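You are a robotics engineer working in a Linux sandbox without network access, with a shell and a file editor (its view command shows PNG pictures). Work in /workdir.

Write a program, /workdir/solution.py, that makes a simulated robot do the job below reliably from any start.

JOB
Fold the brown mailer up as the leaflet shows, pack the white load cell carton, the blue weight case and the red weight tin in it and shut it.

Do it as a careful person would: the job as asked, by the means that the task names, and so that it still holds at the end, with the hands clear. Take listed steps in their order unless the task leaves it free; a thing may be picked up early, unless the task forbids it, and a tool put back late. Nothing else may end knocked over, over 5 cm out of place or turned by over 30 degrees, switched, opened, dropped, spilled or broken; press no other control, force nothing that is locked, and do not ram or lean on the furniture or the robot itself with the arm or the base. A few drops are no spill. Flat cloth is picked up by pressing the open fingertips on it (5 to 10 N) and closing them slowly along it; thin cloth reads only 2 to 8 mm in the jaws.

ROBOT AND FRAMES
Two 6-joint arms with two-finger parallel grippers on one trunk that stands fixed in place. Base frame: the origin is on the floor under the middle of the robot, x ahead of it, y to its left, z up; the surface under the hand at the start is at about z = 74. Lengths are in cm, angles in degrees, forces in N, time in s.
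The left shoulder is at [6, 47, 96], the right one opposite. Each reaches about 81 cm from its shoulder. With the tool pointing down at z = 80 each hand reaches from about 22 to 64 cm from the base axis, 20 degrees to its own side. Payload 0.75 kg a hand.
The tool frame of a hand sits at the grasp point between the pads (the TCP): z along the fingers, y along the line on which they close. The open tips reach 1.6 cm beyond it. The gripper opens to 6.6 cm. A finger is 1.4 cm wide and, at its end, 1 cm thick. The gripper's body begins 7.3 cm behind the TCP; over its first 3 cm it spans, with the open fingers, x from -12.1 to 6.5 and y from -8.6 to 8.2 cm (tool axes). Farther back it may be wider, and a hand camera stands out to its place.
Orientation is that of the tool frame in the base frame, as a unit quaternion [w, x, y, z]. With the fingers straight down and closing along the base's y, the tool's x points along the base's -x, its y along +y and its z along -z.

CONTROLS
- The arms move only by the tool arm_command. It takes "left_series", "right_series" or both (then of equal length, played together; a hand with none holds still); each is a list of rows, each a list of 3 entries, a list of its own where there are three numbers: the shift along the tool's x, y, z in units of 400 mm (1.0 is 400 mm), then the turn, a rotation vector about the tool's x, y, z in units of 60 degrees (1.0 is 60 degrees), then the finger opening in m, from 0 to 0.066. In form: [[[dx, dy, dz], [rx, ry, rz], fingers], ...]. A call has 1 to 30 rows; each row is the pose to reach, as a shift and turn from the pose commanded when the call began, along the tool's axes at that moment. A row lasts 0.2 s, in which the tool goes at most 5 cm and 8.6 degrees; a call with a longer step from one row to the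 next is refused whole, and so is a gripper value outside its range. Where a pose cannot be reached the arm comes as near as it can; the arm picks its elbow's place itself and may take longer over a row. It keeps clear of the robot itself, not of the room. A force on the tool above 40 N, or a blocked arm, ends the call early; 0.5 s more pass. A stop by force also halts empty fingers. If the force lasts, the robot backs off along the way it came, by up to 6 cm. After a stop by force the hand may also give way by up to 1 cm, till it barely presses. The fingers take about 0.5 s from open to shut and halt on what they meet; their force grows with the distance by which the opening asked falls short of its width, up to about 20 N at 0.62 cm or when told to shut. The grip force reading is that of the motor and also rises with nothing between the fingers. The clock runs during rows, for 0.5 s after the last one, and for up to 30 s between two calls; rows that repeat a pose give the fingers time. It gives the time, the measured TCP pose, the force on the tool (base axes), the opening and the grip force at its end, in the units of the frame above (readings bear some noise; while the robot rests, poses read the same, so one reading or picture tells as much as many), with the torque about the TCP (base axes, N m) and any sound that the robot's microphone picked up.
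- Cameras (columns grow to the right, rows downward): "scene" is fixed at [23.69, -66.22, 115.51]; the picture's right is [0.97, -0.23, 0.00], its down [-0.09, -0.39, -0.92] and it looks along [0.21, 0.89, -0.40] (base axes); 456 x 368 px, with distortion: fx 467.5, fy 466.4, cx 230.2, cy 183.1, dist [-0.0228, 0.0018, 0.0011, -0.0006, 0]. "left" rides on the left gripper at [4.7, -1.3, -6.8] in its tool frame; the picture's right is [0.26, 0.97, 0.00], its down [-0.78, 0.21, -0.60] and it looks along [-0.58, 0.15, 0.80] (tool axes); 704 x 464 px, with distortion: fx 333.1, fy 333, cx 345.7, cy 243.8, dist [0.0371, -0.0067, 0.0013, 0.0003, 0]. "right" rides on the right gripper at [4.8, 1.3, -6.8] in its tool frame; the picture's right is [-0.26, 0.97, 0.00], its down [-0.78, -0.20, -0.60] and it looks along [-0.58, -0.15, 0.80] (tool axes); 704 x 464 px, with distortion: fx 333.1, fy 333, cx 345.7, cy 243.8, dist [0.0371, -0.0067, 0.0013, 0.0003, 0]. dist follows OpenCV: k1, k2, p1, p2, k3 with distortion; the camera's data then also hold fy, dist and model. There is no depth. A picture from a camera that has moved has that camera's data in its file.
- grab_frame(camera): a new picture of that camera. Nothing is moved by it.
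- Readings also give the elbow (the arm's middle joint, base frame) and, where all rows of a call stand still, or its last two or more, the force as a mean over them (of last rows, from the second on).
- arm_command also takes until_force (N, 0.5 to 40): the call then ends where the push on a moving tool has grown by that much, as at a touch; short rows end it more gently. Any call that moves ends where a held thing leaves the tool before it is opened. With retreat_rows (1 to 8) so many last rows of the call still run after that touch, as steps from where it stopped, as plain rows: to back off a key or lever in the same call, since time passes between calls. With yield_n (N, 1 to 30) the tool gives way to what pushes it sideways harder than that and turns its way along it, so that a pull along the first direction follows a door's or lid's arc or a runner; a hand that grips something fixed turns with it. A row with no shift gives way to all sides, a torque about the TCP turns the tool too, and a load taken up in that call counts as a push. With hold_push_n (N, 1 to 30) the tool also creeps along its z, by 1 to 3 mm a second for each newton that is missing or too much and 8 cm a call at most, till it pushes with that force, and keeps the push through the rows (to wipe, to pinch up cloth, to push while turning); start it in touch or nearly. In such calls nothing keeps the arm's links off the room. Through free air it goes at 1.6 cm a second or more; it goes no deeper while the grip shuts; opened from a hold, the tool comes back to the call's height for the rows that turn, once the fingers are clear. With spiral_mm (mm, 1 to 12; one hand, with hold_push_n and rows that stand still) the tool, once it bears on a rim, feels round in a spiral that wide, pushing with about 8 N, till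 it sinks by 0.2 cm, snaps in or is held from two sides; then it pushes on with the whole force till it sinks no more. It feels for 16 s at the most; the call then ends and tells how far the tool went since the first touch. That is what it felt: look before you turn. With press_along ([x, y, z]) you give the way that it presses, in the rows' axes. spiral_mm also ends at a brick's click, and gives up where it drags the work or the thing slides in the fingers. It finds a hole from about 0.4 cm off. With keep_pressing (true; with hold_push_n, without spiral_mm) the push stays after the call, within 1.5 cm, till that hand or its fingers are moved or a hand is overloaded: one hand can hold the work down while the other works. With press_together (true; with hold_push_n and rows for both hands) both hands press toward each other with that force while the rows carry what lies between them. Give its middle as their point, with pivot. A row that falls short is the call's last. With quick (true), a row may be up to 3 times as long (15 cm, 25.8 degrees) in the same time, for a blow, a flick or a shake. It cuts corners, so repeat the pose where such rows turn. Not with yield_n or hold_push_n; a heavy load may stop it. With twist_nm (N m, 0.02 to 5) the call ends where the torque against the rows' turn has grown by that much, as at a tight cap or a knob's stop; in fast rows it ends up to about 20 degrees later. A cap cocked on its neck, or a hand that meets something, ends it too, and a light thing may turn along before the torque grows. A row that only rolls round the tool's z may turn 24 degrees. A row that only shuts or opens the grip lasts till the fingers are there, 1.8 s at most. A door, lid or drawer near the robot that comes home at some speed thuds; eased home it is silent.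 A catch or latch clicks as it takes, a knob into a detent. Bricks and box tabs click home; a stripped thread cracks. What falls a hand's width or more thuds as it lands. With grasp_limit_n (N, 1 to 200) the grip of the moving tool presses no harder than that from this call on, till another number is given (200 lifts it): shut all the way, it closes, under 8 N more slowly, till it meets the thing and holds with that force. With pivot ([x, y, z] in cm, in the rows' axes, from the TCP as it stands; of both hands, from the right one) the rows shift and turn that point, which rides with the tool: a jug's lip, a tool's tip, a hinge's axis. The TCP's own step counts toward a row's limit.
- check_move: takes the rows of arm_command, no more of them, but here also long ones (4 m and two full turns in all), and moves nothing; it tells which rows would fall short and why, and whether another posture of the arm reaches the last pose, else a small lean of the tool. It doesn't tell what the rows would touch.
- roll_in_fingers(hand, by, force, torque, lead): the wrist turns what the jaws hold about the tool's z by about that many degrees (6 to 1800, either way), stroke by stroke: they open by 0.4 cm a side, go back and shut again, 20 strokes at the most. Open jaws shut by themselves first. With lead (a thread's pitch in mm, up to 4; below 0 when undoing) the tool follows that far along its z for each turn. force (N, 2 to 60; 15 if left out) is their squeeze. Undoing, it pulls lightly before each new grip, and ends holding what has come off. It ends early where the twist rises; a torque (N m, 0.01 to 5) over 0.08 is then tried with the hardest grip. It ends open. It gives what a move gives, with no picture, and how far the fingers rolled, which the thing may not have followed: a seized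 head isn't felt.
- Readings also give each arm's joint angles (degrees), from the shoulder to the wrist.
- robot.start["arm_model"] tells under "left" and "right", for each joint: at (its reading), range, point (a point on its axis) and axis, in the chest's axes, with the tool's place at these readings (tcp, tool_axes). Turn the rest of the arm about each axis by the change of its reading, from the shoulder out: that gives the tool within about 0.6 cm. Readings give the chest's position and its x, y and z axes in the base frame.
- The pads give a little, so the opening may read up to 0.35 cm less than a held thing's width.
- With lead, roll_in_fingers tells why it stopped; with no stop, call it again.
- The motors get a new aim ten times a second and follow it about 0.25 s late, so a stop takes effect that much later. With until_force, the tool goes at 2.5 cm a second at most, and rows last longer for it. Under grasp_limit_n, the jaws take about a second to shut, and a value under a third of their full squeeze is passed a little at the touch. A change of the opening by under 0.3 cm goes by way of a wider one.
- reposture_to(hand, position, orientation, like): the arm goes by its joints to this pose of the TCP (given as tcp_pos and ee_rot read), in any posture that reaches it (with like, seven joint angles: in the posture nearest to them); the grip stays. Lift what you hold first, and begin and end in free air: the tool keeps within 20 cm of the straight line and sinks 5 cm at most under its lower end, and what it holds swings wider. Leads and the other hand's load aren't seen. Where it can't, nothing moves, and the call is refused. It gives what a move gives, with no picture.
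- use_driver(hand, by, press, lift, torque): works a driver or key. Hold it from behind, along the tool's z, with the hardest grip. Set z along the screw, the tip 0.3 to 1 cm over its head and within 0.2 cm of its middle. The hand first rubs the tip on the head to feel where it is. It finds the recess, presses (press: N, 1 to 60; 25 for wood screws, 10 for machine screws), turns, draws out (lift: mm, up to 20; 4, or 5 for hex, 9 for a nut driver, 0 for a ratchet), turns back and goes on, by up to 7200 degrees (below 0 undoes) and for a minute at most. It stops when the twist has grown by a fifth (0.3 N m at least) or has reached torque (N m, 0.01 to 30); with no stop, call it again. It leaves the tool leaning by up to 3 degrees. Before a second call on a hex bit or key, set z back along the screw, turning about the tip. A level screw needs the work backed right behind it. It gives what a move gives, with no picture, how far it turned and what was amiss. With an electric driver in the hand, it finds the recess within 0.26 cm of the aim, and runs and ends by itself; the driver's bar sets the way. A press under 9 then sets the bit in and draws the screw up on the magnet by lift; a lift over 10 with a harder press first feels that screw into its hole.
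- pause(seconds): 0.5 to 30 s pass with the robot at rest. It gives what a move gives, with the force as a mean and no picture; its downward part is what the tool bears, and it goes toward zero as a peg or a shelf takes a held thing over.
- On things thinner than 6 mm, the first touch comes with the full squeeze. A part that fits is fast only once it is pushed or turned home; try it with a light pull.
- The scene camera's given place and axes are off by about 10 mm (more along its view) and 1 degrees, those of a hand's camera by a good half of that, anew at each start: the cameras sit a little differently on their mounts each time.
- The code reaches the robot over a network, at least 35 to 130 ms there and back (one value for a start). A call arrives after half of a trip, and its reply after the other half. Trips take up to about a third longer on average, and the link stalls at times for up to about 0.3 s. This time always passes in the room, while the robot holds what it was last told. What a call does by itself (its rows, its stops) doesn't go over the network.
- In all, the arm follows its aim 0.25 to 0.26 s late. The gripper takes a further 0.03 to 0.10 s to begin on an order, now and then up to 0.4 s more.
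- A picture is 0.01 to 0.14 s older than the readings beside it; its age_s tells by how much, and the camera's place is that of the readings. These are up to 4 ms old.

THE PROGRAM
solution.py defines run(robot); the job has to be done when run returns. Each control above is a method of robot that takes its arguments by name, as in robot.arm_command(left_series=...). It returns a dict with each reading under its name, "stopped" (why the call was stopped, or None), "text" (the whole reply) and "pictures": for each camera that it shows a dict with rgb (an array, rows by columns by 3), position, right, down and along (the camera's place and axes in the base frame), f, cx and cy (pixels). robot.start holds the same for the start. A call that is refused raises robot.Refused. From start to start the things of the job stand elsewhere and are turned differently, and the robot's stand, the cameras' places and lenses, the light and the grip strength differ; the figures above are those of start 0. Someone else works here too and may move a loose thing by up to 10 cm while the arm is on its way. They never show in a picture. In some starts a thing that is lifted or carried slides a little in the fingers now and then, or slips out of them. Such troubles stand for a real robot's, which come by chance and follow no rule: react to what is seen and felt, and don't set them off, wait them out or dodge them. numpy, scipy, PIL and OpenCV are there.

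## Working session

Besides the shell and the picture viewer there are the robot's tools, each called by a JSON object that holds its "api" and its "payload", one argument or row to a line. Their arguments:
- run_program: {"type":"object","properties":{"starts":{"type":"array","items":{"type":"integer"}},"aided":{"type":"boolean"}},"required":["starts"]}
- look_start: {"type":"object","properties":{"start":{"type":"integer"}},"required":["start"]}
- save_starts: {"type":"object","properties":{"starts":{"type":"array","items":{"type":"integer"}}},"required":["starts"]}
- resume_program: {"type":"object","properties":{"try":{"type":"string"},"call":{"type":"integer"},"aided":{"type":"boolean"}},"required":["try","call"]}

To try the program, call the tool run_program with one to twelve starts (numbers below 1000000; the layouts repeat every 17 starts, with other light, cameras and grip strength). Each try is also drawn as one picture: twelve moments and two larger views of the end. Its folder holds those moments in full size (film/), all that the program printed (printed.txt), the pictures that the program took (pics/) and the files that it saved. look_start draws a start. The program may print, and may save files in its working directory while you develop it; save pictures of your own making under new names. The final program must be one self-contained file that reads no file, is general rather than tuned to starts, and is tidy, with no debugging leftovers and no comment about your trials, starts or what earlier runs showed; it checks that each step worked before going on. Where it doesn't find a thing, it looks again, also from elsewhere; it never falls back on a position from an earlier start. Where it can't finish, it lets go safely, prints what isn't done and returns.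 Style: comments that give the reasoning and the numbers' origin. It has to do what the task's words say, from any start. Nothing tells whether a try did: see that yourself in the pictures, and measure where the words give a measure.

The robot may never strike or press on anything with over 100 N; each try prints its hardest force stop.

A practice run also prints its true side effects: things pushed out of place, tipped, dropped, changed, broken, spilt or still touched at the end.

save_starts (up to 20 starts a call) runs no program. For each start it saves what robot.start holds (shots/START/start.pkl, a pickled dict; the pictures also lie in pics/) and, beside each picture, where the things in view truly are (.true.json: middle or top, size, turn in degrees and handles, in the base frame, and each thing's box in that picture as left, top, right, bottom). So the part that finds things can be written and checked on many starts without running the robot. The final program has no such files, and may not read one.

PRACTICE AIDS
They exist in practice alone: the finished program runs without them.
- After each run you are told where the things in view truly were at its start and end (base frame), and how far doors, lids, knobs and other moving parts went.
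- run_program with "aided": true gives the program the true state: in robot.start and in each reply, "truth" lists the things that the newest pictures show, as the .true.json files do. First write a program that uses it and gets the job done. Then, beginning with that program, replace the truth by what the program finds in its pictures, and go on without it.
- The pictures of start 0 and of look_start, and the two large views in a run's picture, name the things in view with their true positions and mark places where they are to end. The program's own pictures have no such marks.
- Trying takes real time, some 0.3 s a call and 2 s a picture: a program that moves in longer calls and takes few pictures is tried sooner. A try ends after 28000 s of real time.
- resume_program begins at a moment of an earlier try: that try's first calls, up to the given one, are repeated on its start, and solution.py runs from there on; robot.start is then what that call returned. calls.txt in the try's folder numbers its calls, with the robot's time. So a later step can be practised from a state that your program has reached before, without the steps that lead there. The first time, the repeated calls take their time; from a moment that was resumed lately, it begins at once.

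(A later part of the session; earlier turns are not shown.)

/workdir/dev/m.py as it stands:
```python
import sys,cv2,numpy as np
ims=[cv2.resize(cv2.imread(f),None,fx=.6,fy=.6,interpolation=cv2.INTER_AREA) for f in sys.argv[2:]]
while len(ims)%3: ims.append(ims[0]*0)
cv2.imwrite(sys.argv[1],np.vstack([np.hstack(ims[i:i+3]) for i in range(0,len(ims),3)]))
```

View /tmp/a.png

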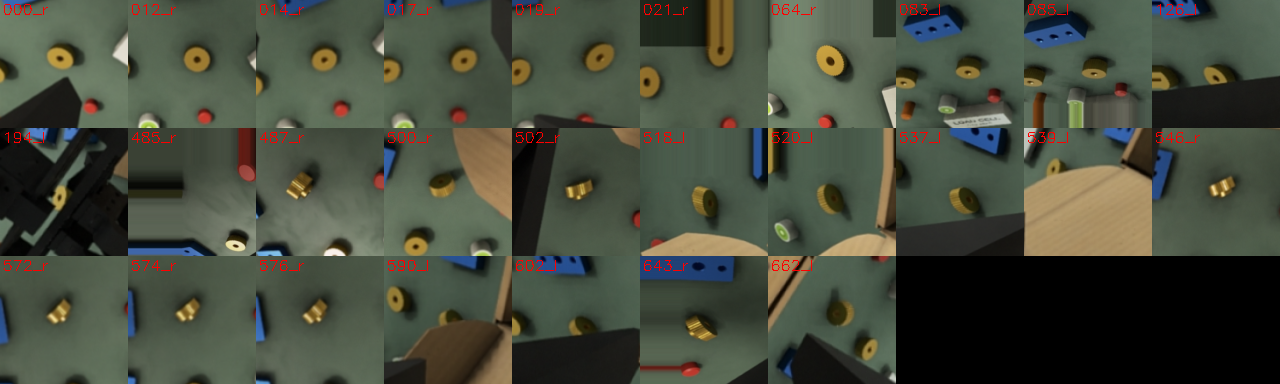

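View /tmp/b.png

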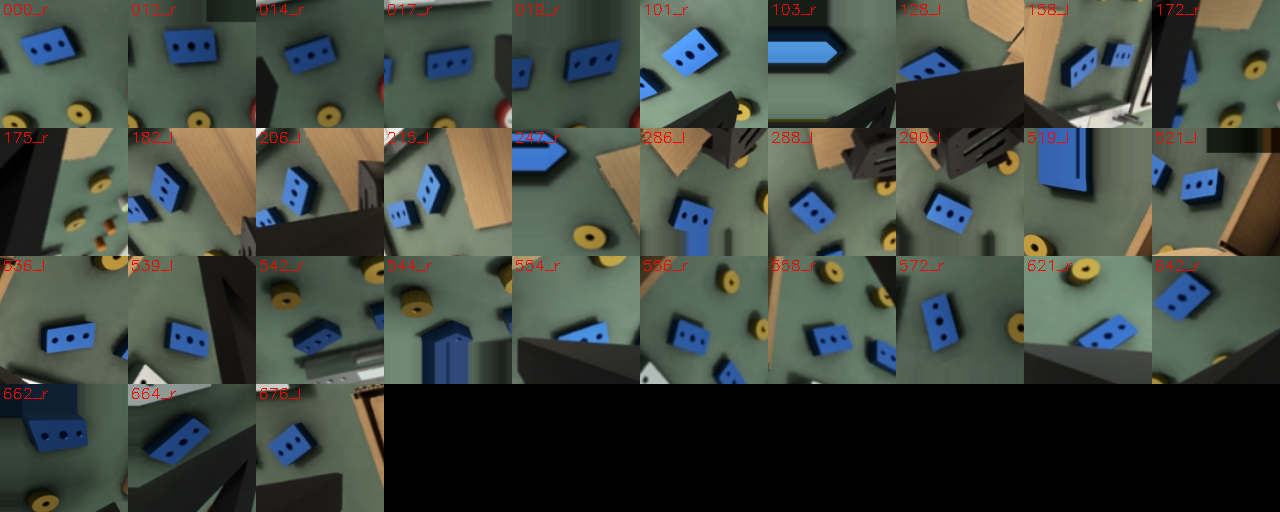

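```bash
cd /workdir; cat src/80_fold.py
```

```text
# ---------------------------------------------------------------------------------------------- folding the box

# Creased card springs back to two thirds of (peak angle - 10.5) if the peak is held for 20 s. So walls and ears
# are bent to 150 or 160 degrees to stand at 85. Each push needs the other hand to hold the card, in line with it.
DWELL = 20
WING_GRIP = pose((18, 9.6, CARD / 2), turn(EZ * -10) @ tool(0, 90, 90))
# For each push: the holding hand, its spot on the card, its orientation (out of the other's way) and force.
HOLDS = {'left wing': ('right', (13.2, -5.5), tool(50, 35, -130), 12),
         'back': ('right', (-3.5, -5), tool(90, 25, -165), 15),
         'front': ('right', (2, -10), tool(68, 33, -78), 15),
         'left': ('right', (-0.8, -4.5), tool(170, 18, -95), 15),
         'right': ('left', (0, 4), tool(90, 22, 92), 13)}
# The hand's turn as it begins and ends to push an ear: a back ear lies under the lid's wing, so it comes in flat.
EAR_PUSHES = {'left back ear': ((140, 50, 90), (190, 38, 115)), 'left front ear': ((162, 30, 90), (162, 30, 90)),
              'right back ear': ((104, 49, -104), (140, 33, -115)), 'right front ear': ((156, 30, -90), (164, 30, -90))}


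def sideways(hand, angle):
    """The direction that leads out to the hand's side of the mailer and rises by the angle."""
    return vec(0, SIDE[hand] * cos_sin(angle)[0], cos_sin(angle)[1])


def side_root(hand):
    return PANELS[f'{hand} outer'].hinge


def straddle(hand, height, lean, grip, push, wall=90):
    """A row with the outer fingertip that high on the side wall, which stands at the given angle; the hand
    leans outward and bears down with push. The finished wall is 0.95 thick."""
    corner = side_root(hand) + sideways(hand, wall) * (height - CARD / 2) + sideways(hand, wall - 90) * CARD / 2
    return Row(pose(corner - sideways(hand, -lean) * max(grip, 0.95) / 2, tool(0, lean, 90 * SIDE[hand])), grip, -push * EZ)


class Folder(Carrier):
    """Slides the blank into place and folds its walls. Poses and loads here are in the mailer's frame."""

    def work(self, hand, rows):
        """Play rows while the holding hand bears the reaction; where that hand gives way, the mailer has too."""
        M = self.mailer.pose
        loads = [np.zeros(6) if row.load is None else np.resize(np.r_[row.load, 0, 0, 0], 6) for row in rows]
        loads = [(load.reshape(2, 3) @ M[:3, :3].T).ravel() for load in loads]
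        series = {hand: [Row(M @ row.pose, row.grip, load) for row, load in zip(rows, loads)]}
        held = self.held
        if held:
            series[held.hand] = [Row(held.pose, 0, -held.force * EZ - load[:3] * vec(1, 1, 0)) for load in loads]
        finished = self.play(series)
        if held:
            self.held = held._replace(tip=self.tip(held.hand)[:3, 3])
            self.mailer.place = self.mailer.place + (self.held.tip - held.tip) * vec(1, 1, 0)
        return finished

    def tow(self, place):
        """One stroke of sliding the blank under pressed fingertips: one hand shifts it, two also turn it.

        The card creeps under the fingers and follows some 88 % of their way.
        """
        centre, goal = (apply(flat_pose(*p), BLANK_CENTRE) for p in (self.mailer.place, place))
        way, swing = (goal - centre) / 0.88, np.clip(wrap(place[2] - self.mailer.place[2]) / 0.88, -45, 45)
        if np.linalg.norm(way) > 4 or abs(swing) < 2.5:
            swing, spots = 0, {'left' if centre[1] > 0 else 'right': centre}
        else:
            spots = {hand: min(self.inner_points(), key=lambda p: np.linalg.norm(
                p - centre - turn(EZ * -swing / 2) @ vec(0, 11.5 * SIDE[hand], 0))) for hand in HANDS}
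        self.stand_by(*(set(HANDS) - set(spots)))
        landed = {}
        for hand, spot in spots.items():
            R = tool(0, 10 if len(spots) == 2 else 0, 130 * SIDE[hand])
            T = pose((*spot[:2], TABLE + CARD + support(R, EZ)), R)
            self.fly(hand, shift(0, 0, 4) @ T, 0)
            landed[hand] = self.touch(hand, T, 7)
        series, count = {}, math.ceil((np.linalg.norm(way) + abs(swing) / 5) / 0.6)
        for hand, T in landed.items():
            path = [centre + way * s + turn(EZ * swing * s) @ (T[:3, 3] - centre) for s in steps(0, 1, count)]
            drags = unit(np.diff([T[:3, 3], *path], axis=0)) * 2.5  # the table's friction
            series[hand] = [Row(pose(p, T[:3, :3]), 0, drag - 7 * EZ) for p, drag in zip(path, drags)]
            series[hand] += [series[hand][-1]._replace(load=-7 * EZ)] * 2
        self.play(series)
        self.play({hand: self.line(hand, [shift(0, 0, 1) @ self.aim(hand)], pace=0.3)
                   + [Row(shift(0, 0, 4) @ self.aim(hand), 0)] for hand in landed})
        heading = self.mailer.place[2] + swing * 0.88
        self.mailer.place = np.r_[(centre + way * 0.88 - turn(EZ * heading) @ BLANK_CENTRE)[:2], heading]

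    def inner_points(self):
        """Points of the blank that have card all round them for 2 cm."""
        card = self.mailer.points()
        ring = np.c_[BEARINGS[::3] * 2.6, np.zeros(12)]
        return card[cKDTree(card).query(card[:, None] + ring)[0].max(1) < 0.65]

    def catch_edge(self, hand, T, outward):
        """Slide a fingertip along the table up to the card's edge, and press it there so that friction can lift it."""
        def at(out, up=0.0):
            return self.mailer.pose @ shift(*(outward * out + EZ * up)) @ T

        self.fly(hand, at(0.7, 4), 0)
        level = self.touch(hand, at(0.7), 2)[2, 3] - at(0.7)[2, 3]
        n, depth = self.mailer.pose[:3, :3] @ outward, -0.7
        for force in (3, 3, 4.5, 6, 7.5):  # the table's friction may stop the finger short; long steps would wedge it
            self.move(hand, at(max(-0.1, -depth - 0.45), level), pace=0.4, rest=2, load=-force * n - 2 * EZ)
            before, depth = depth, (at(0)[:3, 3] - self.tip(hand)[:3, 3]) @ n
            if depth > 0.1 or (depth > -0.3 and depth - before < 0.08):
                break
            level += 0.06 * (depth - before < 0.15 and depth < -0.3)
        self.play({hand: [Row(at(-0.1, level + 0.12 * s), 0, -(force + (3 - force) * s) * n - 2 * (1 - s) * EZ)
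                          for s in np.linspace(0, 1, 10)]})

    def swing(self, hand, stance, hinge, axis, angles, width):
        """Bend a crease through the angles. stance(angle) gives the hand's pose, the point pushed and a preload.

        The arms are soft, so the crease's resistance (0.025 N cm a degree and cm, less than half of that once
        it yields at 10.5 degrees) is allowed for, and more is added while the finger lags.
        """
        def row(angle):
            T, point, preload = stance(angle)
            tangent = np.cross(axis, point - hinge)
            moment = 0.025 * width * max(0, min(angle, 10.5 + 0.445 * (angle - 10.5)))
            force = unit(tangent) * np.clip(moment / np.linalg.norm(tangent) + extra, -2, 14) + preload
            return Row(T, 0, np.r_[force, np.cross(point - T[:3, 3], force)])

        extra = 0
        for start, end in zip(angles, angles[1:]):
            count = math.ceil(max(2, abs(end - start) / 4, gap(stance(start)[0], stance(end)[0])[0] / 0.8))
            self.work(hand, [row(angle) for angle in steps(start, end, count)])
            T, point, _ = stance(end)
            reached = apply(inv(self.mailer.pose) @ self.tip(hand) @ inv(T), point)
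            extra += 1.5 * (point - reached) @ unit(np.cross(axis, point - hinge))

    def lift_flap(self, hand, name, spot, bearing, length, width, yaw, peak):
        """Raise a flat flap by friction on its edge, slip the finger under it, and bend it over to the peak angle."""
        outward, hinge = vec(*cos_sin(bearing), 0), vec(*spot, CARD / 2)

        def way(angle):
            return outward * cos_sin(angle)[0] + EZ * cos_sin(angle)[1]

        def stance(angle):
            lean = np.interp(angle, (15, 60, 150), (0, 25, 35))
            depth = np.interp(angle, (0, 30, 45, 65, 85), (0, 0.1, 0.3, 0.9, 1.3))
            on_edge = angle + lean < 90  # first the finger's side meets the edge, then its end meets the flap's face
            point = hinge + way(angle - 90) * CARD / 2 + way(angle) * (length - depth * (not on_edge))
            corner = point - way(90 - lean) * depth * on_edge
            return (pose(corner + way(-lean) * 0.9, tool(yaw, lean, bearing)), point,
                    -way(angle) * np.interp(angle, (45, 70), (3, 0)))

        start = self.mailer.angles[name] - 12
        if start < 15:
            start = 1.5
            self.catch_edge(hand, stance(0)[0], outward)
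        else:
            self.fly(hand, self.mailer.pose @ shift(*(outward * 2.5 + EZ)) @ stance(start)[0], 0)
            self.move(hand, self.mailer.pose @ stance(start)[0], pace=0.8)
        self.swing(hand, stance, hinge, np.cross(outward, EZ), [*np.arange(start, peak - 4, 10), peak, peak], width)
        if peak > 100:
            self.wait(DWELL)
        self.work(hand, [Row(stance(angle)[0], 0) for angle in np.arange(peak - 5, 0.55 * peak - 12, -5)])
        self.move(hand, shift(*(self.mailer.pose[:3, :3] @ outward * 2 + 6 * EZ)) @ self.aim(hand))

    def lift_wing(self):
        """The lid's left wing is raised first, as a handle: the back wall has no free edge of its own."""
        self.hold(*HOLDS['left wing'])
        self.outcomes = [{'left wing': 45}, {'left wing': 5}]
        self.lift_flap('left', 'left wing', (18.1, 7.7), 90, 4.85, 10, 0, 98)

    def raise_back(self):
        """Pinch the wing and carry it so that the back wall bends over while the lid folds away behind it."""
        wing = self.mailer.angles['left wing']
        # The angles of the back wall, the lid and the wing, chosen so that the hand stays above the walls.
        course = np.array([(0, 0, max(wing, 48)), (20, 0, 35), (40, 0, 20), (60, 0, 10), (100, -5, 0), (115, -17, 0),
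                           (130, -40, 0), (155, -85, 0), (163, -92, 0)])

        def grip_at(back, lid, wing):
            return frames({'back': back, 'lid': lid, 'left wing': wing})['left wing'] @ WING_GRIP

        def stance(back):
            lid, wing = (np.interp(back, course[:, 0], column) for column in course.T[1:])
            return grip_at(back, lid, wing), apply(frames({'back': back})['back'], (11.42, 5, CARD / 2)), np.zeros(3)

        self.hold(*HOLDS['back'], 'left wing')
        start, wing = max(0, self.mailer.angles['back']), self.mailer.angles['left wing']
        # Over the table the hand cannot lie flatter than a wing at 48 degrees; it is lowered to meet a flatter one.
        steep = max(wing, 48 - start)
        T = self.mailer.pose @ grip_at(start, self.mailer.angles['lid'], steep)
        face = self.mailer.frames({'left wing': steep})['left wing'][:3, 2]
        under = shift(*face * math.radians(wing - steep) * 4.8) @ T
        self.fly('left', under @ shift(0, 0, -5), 2.4)
        self.move('left', under @ shift(0, 0, -3.5), rest=1, free=True)
        self.move('left', under @ shift(0, 0, -2), T, pace=0.7, rest=1)
        self.jaws('left', 0)
        if self.width('left') < 0.08:
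            raise Snag('the fingers missed the wing')
        self.outcomes = [{'back': 84, 'lid': -48, 'left wing': 8, 'left back ear': -38, 'right back ear': -38},
                         {'back': 20, 'lid': 0, 'left wing': 30}]
        angles = [*np.arange(start, 156, 10), 157, 163, 163]
        self.swing('left', stance, PANELS['back'].hinge, PANELS['back'].axis, angles, 17)
        self.wait(DWELL)
        self.move('left', *[self.mailer.pose @ grip_at(*angles) for angles in steps(course[-1], (92, -48, 8), 4)], pace=0.7)
        self.release('right')
        self.move('left', flat_pose(*FOLD + (0.3, 0, 0)) @ grip_at(92, -48, 8), pace=0.7, rest=1)
        self.mailer.place = FOLD.copy()
        self.jaws('left', 3)
        self.move('left', self.aim('left') @ shift(0, 0, -6), pace=1)

    def raise_front(self):
        self.hold(*HOLDS['front'])
        self.outcomes = [{'front': 85, 'left front ear': 0, 'right front ear': 0}, {'front': 5}]
        self.lift_flap('left', 'front', (-5.65, -6), 180, 5.7, 17, -90, 152)

    def fold_ear(self, name):
        """Push the ear round with a fingertip, low down so that its wall is not bent along."""
        hand, wall, _ = name.split()
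        self.hold(*HOLDS[hand], name)
        F = frames(self.mailer.angles)[wall]
        hinge = apply(F, PANELS[name].hinge + EX * (5.65 + 1.6) * (1 if wall == 'back' else -1))
        axis = F[:3, :3] @ PANELS[name].axis

        def stance(angle, out=0):
            R = tool(*(np.interp(angle, (-40, 25), pair) for pair in zip(*EAR_PUSHES[name])))
            spoke = turn(axis * angle) @ EY * SIDE[hand]
            face = np.cross(spoke, axis)
            point = hinge + (np.interp(angle, (-30, 10), (4.3, 3.7)) + out) * spoke
            return pose(point + face * (support(R, face) + CARD / 2), R), point, np.zeros(3)

        angle = self.mailer.angles[name]
        start = angle - 13
        T = self.mailer.pose @ stance(start)[0]
        self.fly(hand, shift(0, 0, 1.5) @ self.mailer.pose @ stance(start, 3)[0] if start < 15 else shift(0, 0, 6) @ T, 0)
        self.move(hand, T, pace=1.5, free=True)
        self.outcomes = [{name: 87}, {name: angle}, {name: 35}]
        self.swing(hand, stance, hinge, axis, [start, *np.arange(start + 30, 140, 20), 148, 148], 5.3)
        self.wait(DWELL)
        self.work(hand, [Row(stance(angle)[0], 0) for angle in range(142, 75, -6)])
        self.move(hand, shift(0, 2 * SIDE[hand], 8) @ self.aim(hand), pace=1.5)

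    def pinch_wall(self, hand, grip):
        """Grip a finished double wall."""
        T = self.mailer.pose @ grip
        self.fly(hand, shift(0, 0, 6) @ T, 3)
        self.move(hand, T, pace=1.2, rest=1)
        self.jaws(hand, 0)
        if not 0.5 < self.width(hand) < 1.6:  # two layers and their gap measure 0.95
            raise Snag('the fingers missed the wall')
        return T

    def hold_for_side(self, hand):
        if hand == 'right':
            self.hold(*HOLDS['right'])
        elif not (self.held and self.width(self.held.hand) > 0.5):
            self.release(*HANDS)
            self.stand_by('left')
            self.held = Hold('right', self.pinch_wall('right', pose((0, -8.5, 2.5), tool())), 8, self.tip('right')[:3, 3])
            self.confirm()

    def square_walls(self):
        """End walls that lean outward hold their ears too high for the side wall to roll over them. Pressing on
        an ear stands its wall up, and the crease's friction keeps it some degrees steeper than it was."""
        R = self.mailer.pose[:3, :3] @ tool(170, 10, -95)
        for wall, x in (('back', 11.03), ('front', -11.03)):
            ears = [self.mailer.frames({wall: angle})[f'right {wall} ear'] for angle in (81, 91)]
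            leaning, upright = (pose(apply(F, (x, -10.5, CARD / 2)) + EZ * support(R, EZ), R) for F in ears)
            self.fly('right', shift(0, 0, 3.5) @ leaning, 0)
            self.move('right', shift(0, 0, 0.8) @ leaning, rest=1, free=True)
            self.move('right', leaning, upright, pace=0.25, rest=3, load=-5 * EZ)
            self.rise('right', 3, 0.5)

    def raise_side(self, hand, start):
        """Lift the side flap by its edge, raise the outer wall, and push the inner wall over it till it lies level.

        The course is counted by the inner wall's total turn: flat at 0, upright at 90, level over the floor at 180.
        """
        s = SIDE[hand]

        def resistance(angle):
            return 7.5 * min(1, angle / 12) * (1 + angle / 300)  # N cm for these 11 cm creases

        def stance(total):
            raised = np.interp(total, (50, 141), (0, 91))  # the outer wall; the two creases above it share the rest
            rolled = (total - raised) * 0.53
            hinge = side_root(hand) + 5.83 * sideways(hand, raised) + 0.65 * sideways(hand, raised + rolled)
            along, face = sideways(hand, total), sideways(hand, total - 90)
            lean = max(np.interp(total, (8, 35, 70, 120, 170), (0, 40, 40, 20, 15)), 0.7 * (91 - raised) * (total > 120))
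            depth, on_edge = np.interp(total, (0, 20, 30, 50), (0, 0.1, 0.3, 2.8)), total + lean < 90
            point = hinge + face * CARD / 2 + along * (5.48 - depth * (not on_edge))
            # The touch passes from the inner finger's back over its 0.9 cm wide end to the edge of its pad.
            across = sideways(hand, -lean)
            corner = point - sideways(hand, 90 - lean) * depth * on_edge
            corner += across * np.interp(total + lean, (160, 200), (0.9, 0))
            grip = np.interp(total, (105, 165), (0, 4.6))
            push = resistance(total - raised - rolled) / ((point - hinge) @ along)
            levers = s * np.cross(point - side_root(hand), [-face, along])[:, 0]
            rub = np.clip((1.2 * resistance(raised) - push * levers[0]) / max(levers[1], 1), 0, push) * (total > 60)
            force = along * (rub - np.interp(total, (35, 55), (3, 0))) - face * push
            return pose(corner + across * grip / 2, tool(0, lean, 90 * s)), grip, force, point

        def row(total):
            T, grip, force, point = stance(total)
            return Row(T, grip, np.r_[force + extra, np.cross(point - T[:3, 3], force + extra)])

        if start > 30:  # its edge is already off the table
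            start = 50
            self.fly(hand, self.mailer.pose @ shift(0, 5 * s, 1) @ stance(50)[0], 0)
            self.move(hand, self.mailer.pose @ stance(50)[0], pace=0.8)
        else:
            start = 1.5
            self.catch_edge(hand, stance(0)[0], sideways(hand, 0))
        self.expect_side(hand)
        extra = np.zeros(3)
        for end in range(int(start) // 10 * 10 + 10, 191, 10):
            self.work(hand, [row(total) for total in steps(start, end, 5 if end < 55 else 3)])
            lag = stance(end)[0][:3, 3] - (inv(self.mailer.pose) @ self.tip(hand))[:3, 3]
            start, extra = end, np.clip(extra + lag * vec(1, end > 55, 0), -3, 3)

    def stroke(self, hand, *stations):
        """Go with the jaws astride a side wall through stations as straddle() takes them."""
        for station in stations:
            goal = straddle(hand, *station)
            for _ in range(3):  # the robot ends a call when card slips between the pads, as it is meant to here
                A, grip = inv(self.mailer.pose) @ self.aim(hand), self.arm[hand].grip
                if self.work(hand, [Row(blend(A, goal.pose, s), grip + (goal.grip - grip) * s, goal.load)
                                    for s in steps(0, 1, 4)]):
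                    break
            if self.tip(hand)[2, 3] - self.aim(hand)[2, 3] > 1.5:
                raise Snag(f'the {hand} wall does not roll in')

    def expect_side(self, hand):
        """A side wall ends locked, sprung back after a roll, or still flat."""
        names = [f'{hand} {part}' for part in ('outer', 'top', 'inner')]
        self.outcomes = [dict(zip(names, angles)) for angles in ((90, 83, 97), (52, 52, 55), (5, 5, 5))]

    def roll_side(self, hand):
        """Raise a side wall, roll its inner half down between the jaws, and lock the tabs in the floor."""
        self.hold_for_side(hand)
        if self.mailer.angles[f'{hand} outer'] > 20:
            self.look(f'{hand} outer')
        outer, top, inner = (self.mailer.angles[f'{hand} {part}'] for part in ('outer', 'top', 'inner'))
        self.heard = ''
        if hand == 'right' and outer < 30:  # the first side wall, once locked, keeps the end walls upright
            self.square_walls()
        if outer + top + inner < 125:
            self.raise_side(hand, outer + top + inner)
        else:  # it has sprung back: the outer finger alone stands it up, or the inner wall would catch the ears
            T = self.mailer.pose @ straddle(hand, 4.7, 45, 6.4, 0, outer - 12).pose
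            self.fly(hand, T @ shift(0, 0, -5), 6.4)
            self.move(hand, T, pace=1, free=True)
            self.expect_side(hand)
            self.stroke(hand, *[(4.7, 45, 6, 0, wall) for wall in steps(outer - 12, 68, 2)], (4.8, 38, 5, 0, 80),
                        (4.9, 30, 4, 0, 90))
        self.latch(hand)

    def latch(self, hand):
        """Push the inner wall down and shut the jaws low on the two walls, which scrapes the tabs over the floor to
        their slots; bearing down any earlier would jam them. Then bear down, and ease the grip so that the pads
        slide and drag the tabs in."""
        self.stroke(hand, (4.3, 15, 3.7, 4, 88))
        self.stand_by(OTHER[hand])  # the jaws guide the box now, and lower down the two hands' rails would meet
        self.stroke(hand, (3.6, 12, 3.6, 4, 90), (2.5, 6, 3.5, 3, 91), (1.5, 0, 3.2, 1), (1.4, 0, 2.3, 0),
                    (1.6, 0, 1.3, 0), (1.6, 0, 0.3, 0))
        for station in ((1.6, 0, 0.3, 10), (1.6, 0, 0.3, 16), (1.4, 0, 0.8, 20)):
            if self.heard.count('click') < 2 and self.width(hand) < 1.4:
                self.stroke(hand, station)
        self.stroke(hand, (1.4, 0, 1.3, 2))
        self.jaws(hand, 6.6)  # wide, or a wall that springs back would lift the box with the hand
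        self.move(hand, shift(0, SIDE[hand], 8) @ self.aim(hand), pace=1.2)

    def press_ridge(self, hand):
        """Tabs that only stand over their slots go home when the wall's top is pressed."""
        def at(height):
            return self.mailer.at((0, 8.4 * SIDE[hand], height), tool(0, 8, 90 * SIDE[hand]))

        self.fly(hand, at(9), 0)
        self.move(hand, at(6.6), pace=0.5)
        for force in (10, 16):
            self.move(hand, at(6.1), load=-force * EZ, rest=3)
        self.rise(hand, 4)

    def drag(self, place):
        """Move the box by one of its finished walls, with a pinch that keeps the hand clear of the lid."""
        hand = 'right' if self.mailer.place[1] < 9 else 'left'
        self.release(*HANDS)
        self.stand_by(OTHER[hand])
        grips = [pose((x, 8.5 * SIDE[hand], 2.5), tool(yaw, lean, 180))
                 for x, lean in ((-1, 10), (-1.5, 18), (-2, 26)) for yaw in (0, 180)]
        grip = self.roomiest(hand, grips, [(lambda grip: self.mailer.pose @ shift(0, 0, 6) @ grip, 3, None),
                                           (lambda grip: self.mailer.pose @ shift(0, 0, 3) @ grip, 3, None)])
        self.pinch_wall(hand, grip)
        self.move(hand, flat_pose(*place) @ grip, pace=0.8, rest=1)
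        self.mailer.place = place.copy()
        self.jaws(hand, 2.5)
        self.rise(hand, 7)
```

```bash
cd /workdir; cat src/40_space.py; cat src/60_worker.py
```

```text
# ---------------------------------------------------------------------------------------------- free space

# Rows of x, y, z and radius in the tips' frame: balls that cover one finger (y from its pad), and the rest
# of the hand: the jaws' rail, the block that reaches to x = -11.7, the camera and the wrist.
FINGER_BALLS = np.array([(0, 0.45, -0.6, 0.75)] + [(s * x, y, z, r) for s in (1, -1) for x, y, z, r in (
    (0.5, 0.5, -1.8, 0.7), (0.9, 0.75, -3.2, 0.9), (1.2, 1.05, -4.8, 1.15), (1.5, 1.25, -6.8, 1.45))])
BODY_BALLS = np.array([(-9.2, 0, -12.9, 3.1), (-5.5, 0, -13.2, 2.3), (5.0, 0, -9.8, 2.5)]
                      + [(x, y, -10.3, 2.1) for x in (-1.2, 1.2) for y in (-6, -3, 0, 3, 6)]
                      + [(0, 0, z, 3.9) for z in (-14.5, -18, -21.6)])
FOREARM_RADIUS = 3.5
SELF_MARGIN = 2.0  # the robot itself refuses to come closer to its other arm or its stand
STAND_FRONT, STAND_TOP = 18.0, 83.0
FAR_LIMIT = 65.0  # the arms work short of the table's far side, where tall things such as the leaflet stand


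def arm_balls(arm, q, grip, cargo=()):
    """The centres (postures, balls, 3) and radii of balls round the hand, its cargo and the forearm."""
    fingers = FINGER_BALLS + vec(0, grip / 2, 0, 0)
    balls = np.vstack([BODY_BALLS, fingers, fingers * vec(1, -1, 1, 1), *cargo])
    L = links(arm.hand, np.atleast_2d(q) + arm.offset)
    hand = balls[:, :3] @ L.tip[:, :3, :3].transpose(0, 2, 1) + L.tip[:, None, :3, 3]
    wrist, elbow = L.origins[:, 3:4], L.origins[:, 2:3]
    forearm = wrist + (elbow - wrist) * steps(0, 1, 7)[:, None]
    return apply(arm.base, np.concatenate([hand, forearm], 1)), np.r_[balls[:, 3], [FOREARM_RADIUS] * 7]


class Space:
    """The room that one arm has among the obstacles' points and beside the other arm."""

    def __init__(self, arm, other, points, grip, cargo=()):
        self.arm, self.grip, self.cargo = arm, grip, cargo
        self.tree = cKDTree(np.vstack([points[points[:, 2] > TABLE + 0.45], (0, 0, 0)]))  # flat card counts as table
        centres, self.other_radii = arm_balls(other, other.q, other.grip)
        self.other_centres = centres[0]

    def clearance(self, q, touching=()):
        """The least clearance at each posture; three degrees from a joint's end count as one cm.

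        touching names what the fingers are meant to meet: the 'table', 'things' or both.
        """
        centres, radii = arm_balls(self.arm, q, self.grip, self.cargo)
        x, z = centres[..., 0], centres[..., 2]
        rooms = {'things': self.tree.query(centres, distance_upper_bound=9)[0] - CARD / 2, 'table': z - TABLE - CARD}
        for kind in touching:
            rooms[kind][:, len(BODY_BALLS):-7] = 9
        room = np.minimum(*rooms.values())
        other = cdist(centres.reshape(-1, 3), self.other_centres) - self.other_radii
        stand = np.hypot(np.maximum(x - STAND_FRONT, 0), np.maximum(z - STAND_TOP, 0))
        robot = np.minimum(other.min(1).reshape(x.shape), stand) - SELF_MARGIN
        far = FAR_LIMIT + (z - TABLE) / 4 - x
        far[:, len(BODY_BALLS):-7] += 8  # the fingers may follow an item that has been put there
        room = np.minimum.reduce([room, robot, far]) - radii
        # With the wrist sharply bent, the hand's block can meet its own forearm.
        own = np.linalg.norm(centres[:, :1] - centres[:, -7:], axis=-1).min(1) - radii[0] - FOREARM_RADIUS
        # Its base and upper arm are taken as an upright post of 9 cm radius at the shoulder.
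        post = np.hypot(x - 6, centres[..., 1] - 47 * SIDE[self.arm.hand]) - 9 - SELF_MARGIN - radii
        return np.minimum.reduce([room.min(1), own, post[:, :-7].min(1), joint_margin(np.atleast_2d(q)) / 3])

    def stride(self, qa, qb, pace=3.5):
        """Postures from qa to qb by the joints, close enough to be rows."""
        tips = self.arm.place(np.vstack([qa, steps(qa, qb, 6)]))
        distance, angle = np.max([gap(A, B) for A, B in zip(tips, tips[1:])], 0) * 6
        return steps(qa, qb, math.ceil(max(distance / pace, angle / 7.2, 0.1)))

    def route(self, goal, rng, margin):
        """Corners of a clear way to the goal: the shortest through raised and random postures, or None."""
        ends = [self.arm.q, goal]
        nodes = list(ends)
        for q in ends:
            T = self.arm.place(q)
            nodes += [self.arm.joints(shift(0, 0, up) @ T @ shift(0, 0, -back))
                      for up, back in ((4, 0), (9, 0), (16, 0), (0, 4), (4, 8))]
        for spread in (10, 20, 35):
            bases = np.array(nodes[:12])[rng.integers(12, size=(2, 150))]
            samples = bases[0] + (bases[1] - bases[0]) * rng.random((150, 1))
            samples += rng.normal(size=(150, 6)) * spread * vec(0.7, 0.7, 0.7, 1, 1, 1.3)
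            nodes += list(samples[self.clearance(samples) > margin + 1][:30])
            # A leg may be as tight as its ends are: the way begins and ends close to the work.
            needs = np.minimum(self.clearance(np.array(nodes)) - 0.15, margin)
            cost = cdist(*[np.array(nodes) * vec(1, 1, 0.8, 0.4, 0.5, 0.4)] * 2) + 6
            cost *= 1 + (margin - np.minimum.outer(needs, needs)) / 2
            barred = np.flatnonzero(needs[2:] < 0.4 * margin) + 2
            cost[barred], cost[:, barred] = 0, 0
            checked = set()
            for _ in range(120):
                after = dijkstra(cost, indices=1, return_predecessors=True)[1]
                if after[0] < 0:
                    break
                chain = [0]
                while chain[-1] != 1:
                    chain.append(after[chain[-1]])
                for a, b in set(zip(chain, chain[1:])) - checked:
                    leg = self.stride(nodes[a], nodes[b], 1.2)
                    done = np.linalg.norm(self.arm.place(leg)[:, :3, 3] - self.arm.place(
                        np.array([nodes[a], nodes[b]]))[:, None, :3, 3], axis=-1)
                    if (self.clearance(leg) < np.minimum((needs[[a, b], None] + done / 8).min(0), margin)).any():
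                        cost[a, b] = cost[b, a] = 0
                        break
                    checked.add((a, b))
                else:
                    return [nodes[k] for k in chain]
        return None


# ---------------------------------------------------------------------------------------------- moving and looking

STAND_BY = {hand: pose((33, 45 * SIDE[hand], 102), tool(-15 * SIDE[hand])) for hand in HANDS}
Hold = namedtuple('Hold', 'hand pose force tip')


class Worker(Hands):
    """Moves the hands about the table, and keeps track of what lies on it."""

    def __init__(self, robot):
        super().__init__(robot)
        self.rng = np.random.default_rng(0)
        self.table, self.mailer = Table(), None
        # Sizes as measured in pictures; the slots in the box leave room for the fingers and the lid's flaps.
        self.items = [Item('white load cell carton', 'white', 8.8, 3.4, 0.05, (0.4, 3.55, 0)),
                      Item('blue weight case', 'blue', 5.6, 4.4, 0.5, (2.6, -2.5, 90)),
                      Item('red weight tin', 'red', 4.4, 4.4, 2.2, (-2.3, -2.7, 0))]
        self.outcomes = [{}]  # what may have become of the creases since the last look, the likeliest first
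        self.slack = dict.fromkeys(CREASES, 0.01)  # how far each crease may move while others are worked
        self.mounts, self.sightings, self.rests = {}, [], []
        self.relayed = []  # items that have been handed from one side of the table to the other
        self.held = None  # the hand that keeps the mailer from sliding

    def space(self, hand, grip=None, changes=None, cargo=(), without=()):
        points = [self.table.points()]
        points += [item.points() for item in self.items if item.place is not None and item not in without]
        if self.mailer:
            points += [self.mailer.points(outcome) for outcome in ([changes] if changes else self.outcomes)]
        arm = self.arm[hand]
        return Space(arm, self.arm[OTHER[hand]], np.vstack(points), arm.grip if grip is None else grip, cargo)

    def fly(self, hand, T, grip=None, cargo=(), pace=3.5):
        """Go to T through free air; the jaws take their new opening on the way."""
        self.release(hand)
        if hand in self.unsure:
            self.anchor(hand)
        arm = self.arm[hand]
        grip = arm.grip if grip is None else grip
        space = self.space(hand, max(grip, arm.grip, self.width(hand)), cargo=cargo)
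        corners = space.route(arm.joints(T), self.rng, 2.0) or space.route(arm.joints(T), self.rng, 1.0)
        if corners is None:
            raise Snag(f'the {hand} hand has no clear way')
        path = np.vstack([space.stride(a, b, pace) for a, b in zip(corners, corners[1:])])
        arm.bias *= 0.5
        return self.play({hand: [Row(P, grip) for P in arm.place(path)] + [Row(T, grip)]}, free=True)

    def stand_by(self, *hands):
        for hand in hands:
            if gap(self.aim(hand), STAND_BY[hand])[0] > 1:
                self.fly(hand, STAND_BY[hand])

    def rise(self, hand, height, pace=1.5):
        return self.move(hand, shift(0, 0, height) @ self.aim(hand), pace=pace)

    def roomiest(self, hand, options, stages):
        """The option that leaves the hand's body most room; a stage is (an option's pose, grip, changed creases).

        A joint that leaps from one stage to the next shows that the wrist comes straight in between.
        """
        q = np.array([self.arm[hand].joints(np.array([pose_of(option) for option in options])) for pose_of, *_ in stages])
        rooms = [self.space(hand, grip, changes).clearance(postures, ('table', 'things'))
                 for postures, (_, grip, changes) in zip(q, stages)]
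        return options[np.minimum(np.min([*rooms, 4 - abs(np.diff(q, axis=0)).max((0, 2)) / 20], 0), 2.5).argmax()]

    def touch(self, hand, T, force):
        """Lower the fingertips on a level surface expected at T and press. Returns the pose at which they rest."""
        self.move(hand, shift(0, 0, 0.7) @ T, rest=1, free=True)
        for _ in range(3):
            # 3 N sink a free hand by a third of a cm or so; one that stays higher has met the surface.
            self.move(hand, T, pace=0.3, rest=1, load=-3 * EZ)
            above = self.tip(hand)[2, 3] - T[2, 3]
            T = shift(0, 0, above) @ T
            if above > 0.6:
                raise Snag(f'something lies under the {hand} hand')
            if above > -0.12:
                break
        # The last bit of the way has to lead down, or the joints' friction would be allowed for the wrong way.
        self.arm[hand].q = self.arm[hand].joints(shift(0, 0, 0.2) @ T)
        self.move(hand, T, pace=0.1, rest=2, load=-force * EZ)
        return T

    def hold(self, hand, spot, R, force, *names):
        """Press the mailer on the table at that spot, and see how it lies now."""
        T = self.mailer.at((*spot, CARD + support(R, EZ)), R)
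        if not (self.held and self.held.hand == hand and gap(self.held.pose, T)[0] < 2 > gap(self.held.pose, T)[1] / 5):
            self.release(*HANDS)
            if self.space(hand, 0).clearance(self.arm[hand].joints(shift(0, 0, 5) @ T))[0] < 2:
                self.stand_by(OTHER[hand])
            self.fly(hand, shift(0, 0, 5) @ T, 0)
            self.held = Hold(hand, self.touch(hand, T, force), force, self.tip(hand)[:3, 3])
            self.confirm(*names)
        self.held = self.held._replace(force=force)

    def release(self, *hands):
        if self.held and self.held.hand in hands:
            hand, self.held = self.held.hand, None
            if self.width(hand) > 0.5:
                self.jaws(hand, 2.5)
            self.move(hand, self.aim(hand) @ shift(0, 0, -1.5), self.aim(hand) @ shift(0, 0, -7), pace=1.5)

    def picture(self, hand):
        view = View(self.robot.grab_frame(camera=hand)['pictures'][hand], self.arm[hand])
        view.grip = self.width(hand)
        return view

    def viewpoints(self, hand, target, distances, tilt, count=600):
        """Postures with room round them from which the camera sees the target just above the fingertips."""
        arm = self.arm[hand]
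        sight = unit(arm.mount[:3, :3] @ vec(0, -0.3, 1))
        aiming = turn(unit(np.cross(sight, EZ)) * math.degrees(math.acos(sight[2])))
        poses = []
        for yaw, lean, towards, distance in self.rng.uniform((-180, 0, -180, distances[0]),
                                                             (180, 1, 180, distances[1]), (count, 4)):
            R = tool(yaw, tilt * math.sqrt(lean), towards)
            poses.append(pose(target - distance * R[:, 2], R @ aiming) @ shift(*-arm.mount[:3, 3]))
        q = arm.joints(np.array(poses))
        q = q[self.space(hand, 6.6).clearance(q) > 2.5]
        return q[np.argsort(abs(q - arm.q).max(1))]

    def view_from(self, hand, q):
        self.fly(hand, self.arm[hand].place(q), 6.6)
        return self.picture(hand)

    def glance(self, spot, hands=HANDS, distances=(34, 42), tilt=25):
        """A view of that spot on the table, steeply from above if an arm can get there."""
        for steepness in (tilt, tilt + 15, tilt + 30):
            for hand in sorted(hands, key=lambda hand: -SIDE[hand] * spot[1]):
                postures = self.viewpoints(hand, vec(*spot[:2], TABLE), distances, steepness)
                if len(postures):
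                    return self.view_from(hand, postures[0])
        raise Snag('no camera gets a view of that spot')

    def best_view(self, hands, doubt, wanted):
        """The view that promises to tell the outcomes apart and to bring the doubts closest to what is wanted."""
        guess, choices = Mailer(self.mailer.place), []
        states = [self.mailer.guess(self.outcomes[0]) - doubt * k * (np.arange(len(doubt)) > 2) for k in (0, 1)]
        shapes = [face_corners(self.mailer.frames(outcome)) for outcome in self.outcomes]
        guess.state = states[0]
        centre = (guess.points().min(0) + guess.points().max(0)) / 2
        for hand in hands:
            arm, other = self.arm[hand], self.arm[OTHER[hand]]
            # A lid that is nearly shut sticks out of the box's outline only when seen from low down.
            postures = self.viewpoints(hand, centre, (26, 38), 75 if guess.angles['lid'] > 80 else 50)
            for q in postures[:90:3]:
                def showing(uv):
                    behind = eye.ground(uv)[:, 0]  # the card shows against the mat only
                    return (sample(hidden, uv) == 0) & (behind > self.table.edge) & (behind < FAR_LIMIT)

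                eye = Eye(self.lens, self.size, arm.place(q) @ arm.mount)
                hidden = sum(eye.shadow(centres[0], radii) for centres, radii in
                             (arm_balls(arm, q, 6.6), arm_balls(other, other.q, other.grip)))
                cost = abs(q - arm.q).max() / 150
                for guess.state in states:
                    uv, _, by_state, by_camera = silhouette(eye, guess)
                    rows = np.c_[by_state, by_camera][showing(uv)]
                    cost += np.log1p((doubts(rows.T @ rows / 3 ** 2, doubt) / wanted) ** 2).sum() / 2
                likeliest, *others = (eye.paint(shape, FACE_SPLITS, 4) for shape in shapes)
                for mask in others:  # 40 of these pixels make some 5 square cm, which is enough to tell
                    cost += 2.5 * math.exp(-showing(np.argwhere(mask != likeliest)[:, ::-1] * 4.0).sum() / 40)
                choices.append((cost, hand, q))
        if not choices:
            raise Snag('no camera gets a view of the mailer')
        return self.view_from(*min(choices, key=lambda choice: choice[0])[1:])

    def look(self, *names):
        """Find where the mailer lies and which outcome came about; the named creases are wanted to 4 degrees."""
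        mailer, views = self.mailer, []
        hands = [OTHER[self.held.hand]] if self.held else HANDS
        moved = {name for outcome in self.outcomes for name in outcome}
        self.slack.update(dict.fromkeys(moved, 4.0))
        spread = np.r_[1.0, 1.0, 3.0, [12.0 if name in moved else self.slack[name] for name in CREASES]]
        wanted = np.r_[0.2, 0.2, 0.8, [5.0 if name in names else 14.0 for name in CREASES]]
        guesses, doubt = [mailer.guess(outcome) for outcome in self.outcomes], spread
        for _ in range(4):
            views.append(self.best_view(hands, doubt, wanted))
            doubt, share = recognise(mailer, views, guesses, spread)
            if share < 0.66:  # someone has moved it, or a flap is not where it was
                mailer.state = guesses[0]
                regain(mailer, views)
                spread = np.r_[1.5, 1.5, 5.0, np.maximum(spread[3:], np.where(spread[3:] > 1, 12, 2))]
                doubt, share = recognise(mailer, views, [np.r_[mailer.place, g[3:]] for g in guesses], spread)
            if share < 0.66:
                doubt = spread
            elif (doubt <= wanted).all():
                break
        if share < 0.5:
            mailer.state = guesses[0]
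            raise Snag('the mailer cannot be made out')
        self.outcomes = [{}]
        return views

    def confirm(self, *names):
        """Look once more just before acting: someone may have moved the mailer while the arms were on their way."""
        before = self.mailer.pose
        self.look(*names)
        distance, angle = gap(before, self.mailer.pose)
        if distance > 1.5 or angle > 6:
            raise Snag('the mailer has moved')

    def sight(self, view):
        """Note where the camera stood relative to the flat blank, whose outline serves as a calibration target."""
        camera, blank = self.arm[view.hand].place(view.q) @ self.arm[view.hand].mount, Mailer(self.mailer.place)
        for searched in (False, True):
            view.camera = camera
            if searched:
                blank.place = vec(*find_blank(view)[0])
            information, share = fit_outline(blank, [view], blank.state, np.full(len(blank.state), 1e-3),
                                             vec(4, 4, 4, 2, 2, 2), (30, 20, 12, 8, 5, 3, 3))
            if share > 0.6:
                # Once an arm is roughly calibrated, a blank that shows far from its place has been moved.
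                seen = camera @ inv(view.camera) @ blank.pose
                if gap(seen, self.mailer.pose)[0] > 2 and sum(s.hand == view.hand for s in self.sightings) > 2:
                    self.rests.append(vec(*seen[:2, 3], heading_of(seen)))
                floor = np.diag(vec(0.1, 0.1, 0.1, 0.05, 0.05, 0.05) ** 2)
                root = np.linalg.cholesky(np.linalg.inv(np.linalg.inv(information[-6:, -6:] + 0.05 * np.eye(6)) + floor)).T
                self.sightings.append(Sighting(view.hand, view.q, inv(blank.pose) @ view.camera, root, len(self.rests) - 1))
                return

    def gauge(self, count):
        """Calibrate both arms from count views each of the flat blank, from postures as unlike as may be."""
        self.rests.append(self.mailer.place)
        views = []
        for hand in HANDS:
            self.stand_by(OTHER[hand])
            wanted = len(self.sightings) + count
            for _ in range(2 * count):
                postures = self.viewpoints(hand, apply(self.mailer.pose, BLANK_CENTRE), (27, 38), 50)
                if len(self.sightings) == wanted or not len(postures):
                    break
                earlier = [seen.q for seen in self.sightings + views if seen.hand == hand] or [self.arm[hand].q]
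                novelty = cdist(postures, earlier, 'seuclidean', V=vec(1, 1, 1, 4, 2, 12)).min(1)
                travel = abs(postures - self.arm[hand].q).max(1)
                views.append(self.view_from(hand, postures[(novelty - travel / 4).argmax()]))
                self.sight(views[-1])
                self.recalibrate()
        return views

    def recalibrate(self):
        while self.sightings:
            misfits, rests = calibrate(self.arm, self.mounts, self.sightings, self.rests)
            if misfits.max() < 7:  # true sightings miss by 1 to 3 standard deviations
                self.rests, self.mailer.place = rests, rests[-1]
                return
            del self.sightings[misfits.argmax()]

    def survey(self):
        """Find the blank, calibrate the arms on it, and map the table."""
        spots = {'left': [(42, 22), (46, 45)], 'right': [(45, -12), (31, -10), (32, -30), (44, -38), (54, -28)]}
        views = []
        for hand in HANDS:
            self.stand_by(OTHER[hand])
            views += [self.glance(spot, [hand]) for spot in spots[hand]]
        self.lens, self.size = views[0].lens, views[0].size
        for hand in HANDS:
            self.mounts[hand] = fit_mount([view for view in views if view.hand == hand])
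            self.arm[hand].mount = MOUNT[hand] @ twist(self.mounts[hand][0])
        for view in views:
            place, score = find_blank(view)
            if score > 0.3:
                break
        else:
            raise Snag('no flat blank in sight')
        self.mailer = Mailer(place)
        views += self.gauge(6)
        for view in views:
            view.camera = self.arm[view.hand].place(view.q) @ self.arm[view.hand].mount
            self.table.carve(view)
        for thing in [item for item in self.items if item.locate(views)] + [self.mailer]:
            self.table.vacate(thing.points())
```

```bash
cd /workdir; P=runs/071_start130/pics; Q=runs/071_start131/pics; python dev/m.py /tmp/a.png $P/158_left.png $P/182_left.png $P/215_left.png $P/286_right.png $P/290_right.png $P/521_left.png; cat dev/selfc.py; ls runs/071_start131/film; head -3 runs/071_start131/calls.txt; cat src/30_mailer.py | sed -n 1,60p
```

```text
exec(open('/workdir/dev/off.py').read())
WORST={}
_play=Dry.play
def play(s,series,free=False):
    n=max(len(r) for r in series.values()); B={}
    for h in HANDS:
        if h in series:
            rows=[series[h][min(k,len(series[h])-1)] for k in range(n)]
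            B[h]=[arm_balls(s.arm[h],s.arm[h].joints(r.pose),max(r.grip,0)) for r in rows]
        else: B[h]=[arm_balls(s.arm[h],s.arm[h].q,s.width(h))]*n
    names=[f.name for f in traceback.extract_stack() if f.name not in('<module>','play','work','move','<lambda>','pursue','fold','action','jaws','rise')]
    for k in range(n):
        (a,ra),(b,rb)=B['left'][k],B['right'][k]; D=cdist(a[0],b[0])-ra[:,None]-rb; i,j=np.unravel_index(D.argmin(),D.shape)
        key=(*names[:3],list(series)[0])
        if D.min()<WORST.get(key,(2.0,))[0]: WORST[key]=(round(D.min(),1),i,j)
    return _play(s,series,free)
Dry.play=play
w=offline((38,18,-9),[(43,-12,20),(31,-11,70),(55,-19,0)])
for name in STAGES[1:]:
    if name=='regauge': continue
    getattr(w,name)()
for k,v in WORST.items(): print(k,*v)
00_0s.png
01_44s.png
02_104s.png
03_153s.png
04_219s.png
05_310s.png
06_505s.png
07_744s.png
08_916s.png
09_1071s.png
10_1342s.png
11_1546s.png
1 0.9 s reposture_to
2 4.7 s arm_command
3 5.7 s reposture_to


# ---------------------------------------------------------------------------------------------- the mailer

# The mailer's frame lies on the table under the middle of its floor, with X towards the lid and Y to the
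# left. Panels are given as they lie in the flat blank; the sizes are the blank's own, measured in pictures.
CARD = 0.3
Panel = namedtuple('Panel', 'parent hinge axis outline')


def blank_panels():
    def mirrored(half):
        return half + [(x, -y) for x, y in half[::-1]]

    ear = [(5.9, 8.5), (5.9, 13.2), (6.3, 13.65), (9.6, 13.65), (11.0, 11.05), (11.15, 8.5)]
    table = {  # name: parent, a point on the crease, the way outward from it, outline
        'base': (None, (0, 0), (1, 0), mirrored([(-5.65, 8.82), (5.65, 8.82)])),
        'front': ('base', (-5.65, 0), (-1, 0), mirrored([(-5.65, 8.5), (-11.35, 8.5)])),
        'back': ('base', (5.65, 0), (1, 0), mirrored([(5.65, 8.5), (11.42, 8.5)])),
        'lid': ('back', (11.42, 0), (1, 0), mirrored([(11.42, 7.7), (22.35, 7.7)])),
        'tuck': ('lid', (22.35, 0), (1, 0),
                 mirrored([(22.35, 7.25), (25.3, 7.25), (26.2, 7.07), (26.93, 6.58), (27.42, 5.85), (27.6, 4.95)]))}
    for hand in HANDS:
        for name, (parent, y, outline) in {
                'front ear': ('front', 8.5, [(-x, y) for x, y in ear]),
                'back ear': ('back', 8.5, ear),
                'outer': ('base', 8.82, [(-5.78, 8.82), (-5.78, 14.65), (5.78, 14.65), (5.78, 8.82)]),
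                'top': (hand + ' outer', 14.65, [(-5.35, 14.65), (-5.35, 15.3), (5.35, 15.3), (5.35, 14.65)]),
                'inner': (hand + ' top', 15.3, [(-5.35, 15.3), (-5.05, 20.78), (5.05, 20.78), (5.35, 15.3)]),
                'wing': ('lid', 7.7, [(11.7, 7.7), (11.75, 8.35), (12.1, 9.1), (12.7, 10.05), (14.2, 11.3),
                                      (16.25, 12.55), (20.0, 12.55), (21.75, 7.7)])}.items():
            s = SIDE[hand]
            table[f'{hand} {name}'] = (parent, (0, s * y), (0, s), [(a, s * b) for a, b in outline])
    return {name: Panel(parent, vec(*hinge, CARD / 2), np.cross(vec(*outward, 0), EZ), np.array(outline, float))
            for name, (parent, hinge, outward, outline) in table.items()}


PANELS = blank_panels()
CREASES = list(PANELS)[1:]
BLANK_CENTRE = vec(5.3, 0, 0)  # of its area; no corner lies more than 23.2 from it


def frames(angles):
    """For each panel, the pose that takes its points from the flat blank to the mailer folded so."""
    result = {'base': np.eye(4)}
    for name in CREASES:
        parent, hinge, axis, _ = PANELS[name]
        R = turn(axis * angles.get(name, 0))
        result[name] = result[parent] @ pose(hinge - R @ hinge, R)
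    return result


def along_outline(outline, spacing):
    """Points round a polygon, and the direction of the edge at each."""
    points, directions = [], []
    for a, b in zip(outline, np.roll(outline, -1, 0)):
        count = max(1, round(np.linalg.norm(b - a) / spacing))
        points += [a + (b - a) * (k + 0.5) / count for k in range(count)]
        directions += [unit(b - a)] * count
    return np.array(points), np.array(directions)[ WARN:0@0.071] global loadsave.cpp:275 findDecoder imread_('runs/071_start130/pics/286_right.png'): can't open/read file: check file path/integrity
Traceback (most recent call last):
  File "/workdir/dev/m.py", line 2, in <module>
    ims=[cv2.resize(cv2.imread(f),None,fx=.6,fy=.6,interpolation=cv2.INTER_AREA) for f in sys.argv[2:]]
         ~~~~~~~~~~^^^^^^^^^^^^^^^^^^^^^^^^^^^^^^^^^^^^^^^^^^^^^^^^^^^^^^^^^^^^^
cv2.error: OpenCV(4.12.0) /io/opencv/modules/imgproc/src/resize.cpp:4208: error: (-215:Assertion failed) !ssize.empty() in function 'resize'
```

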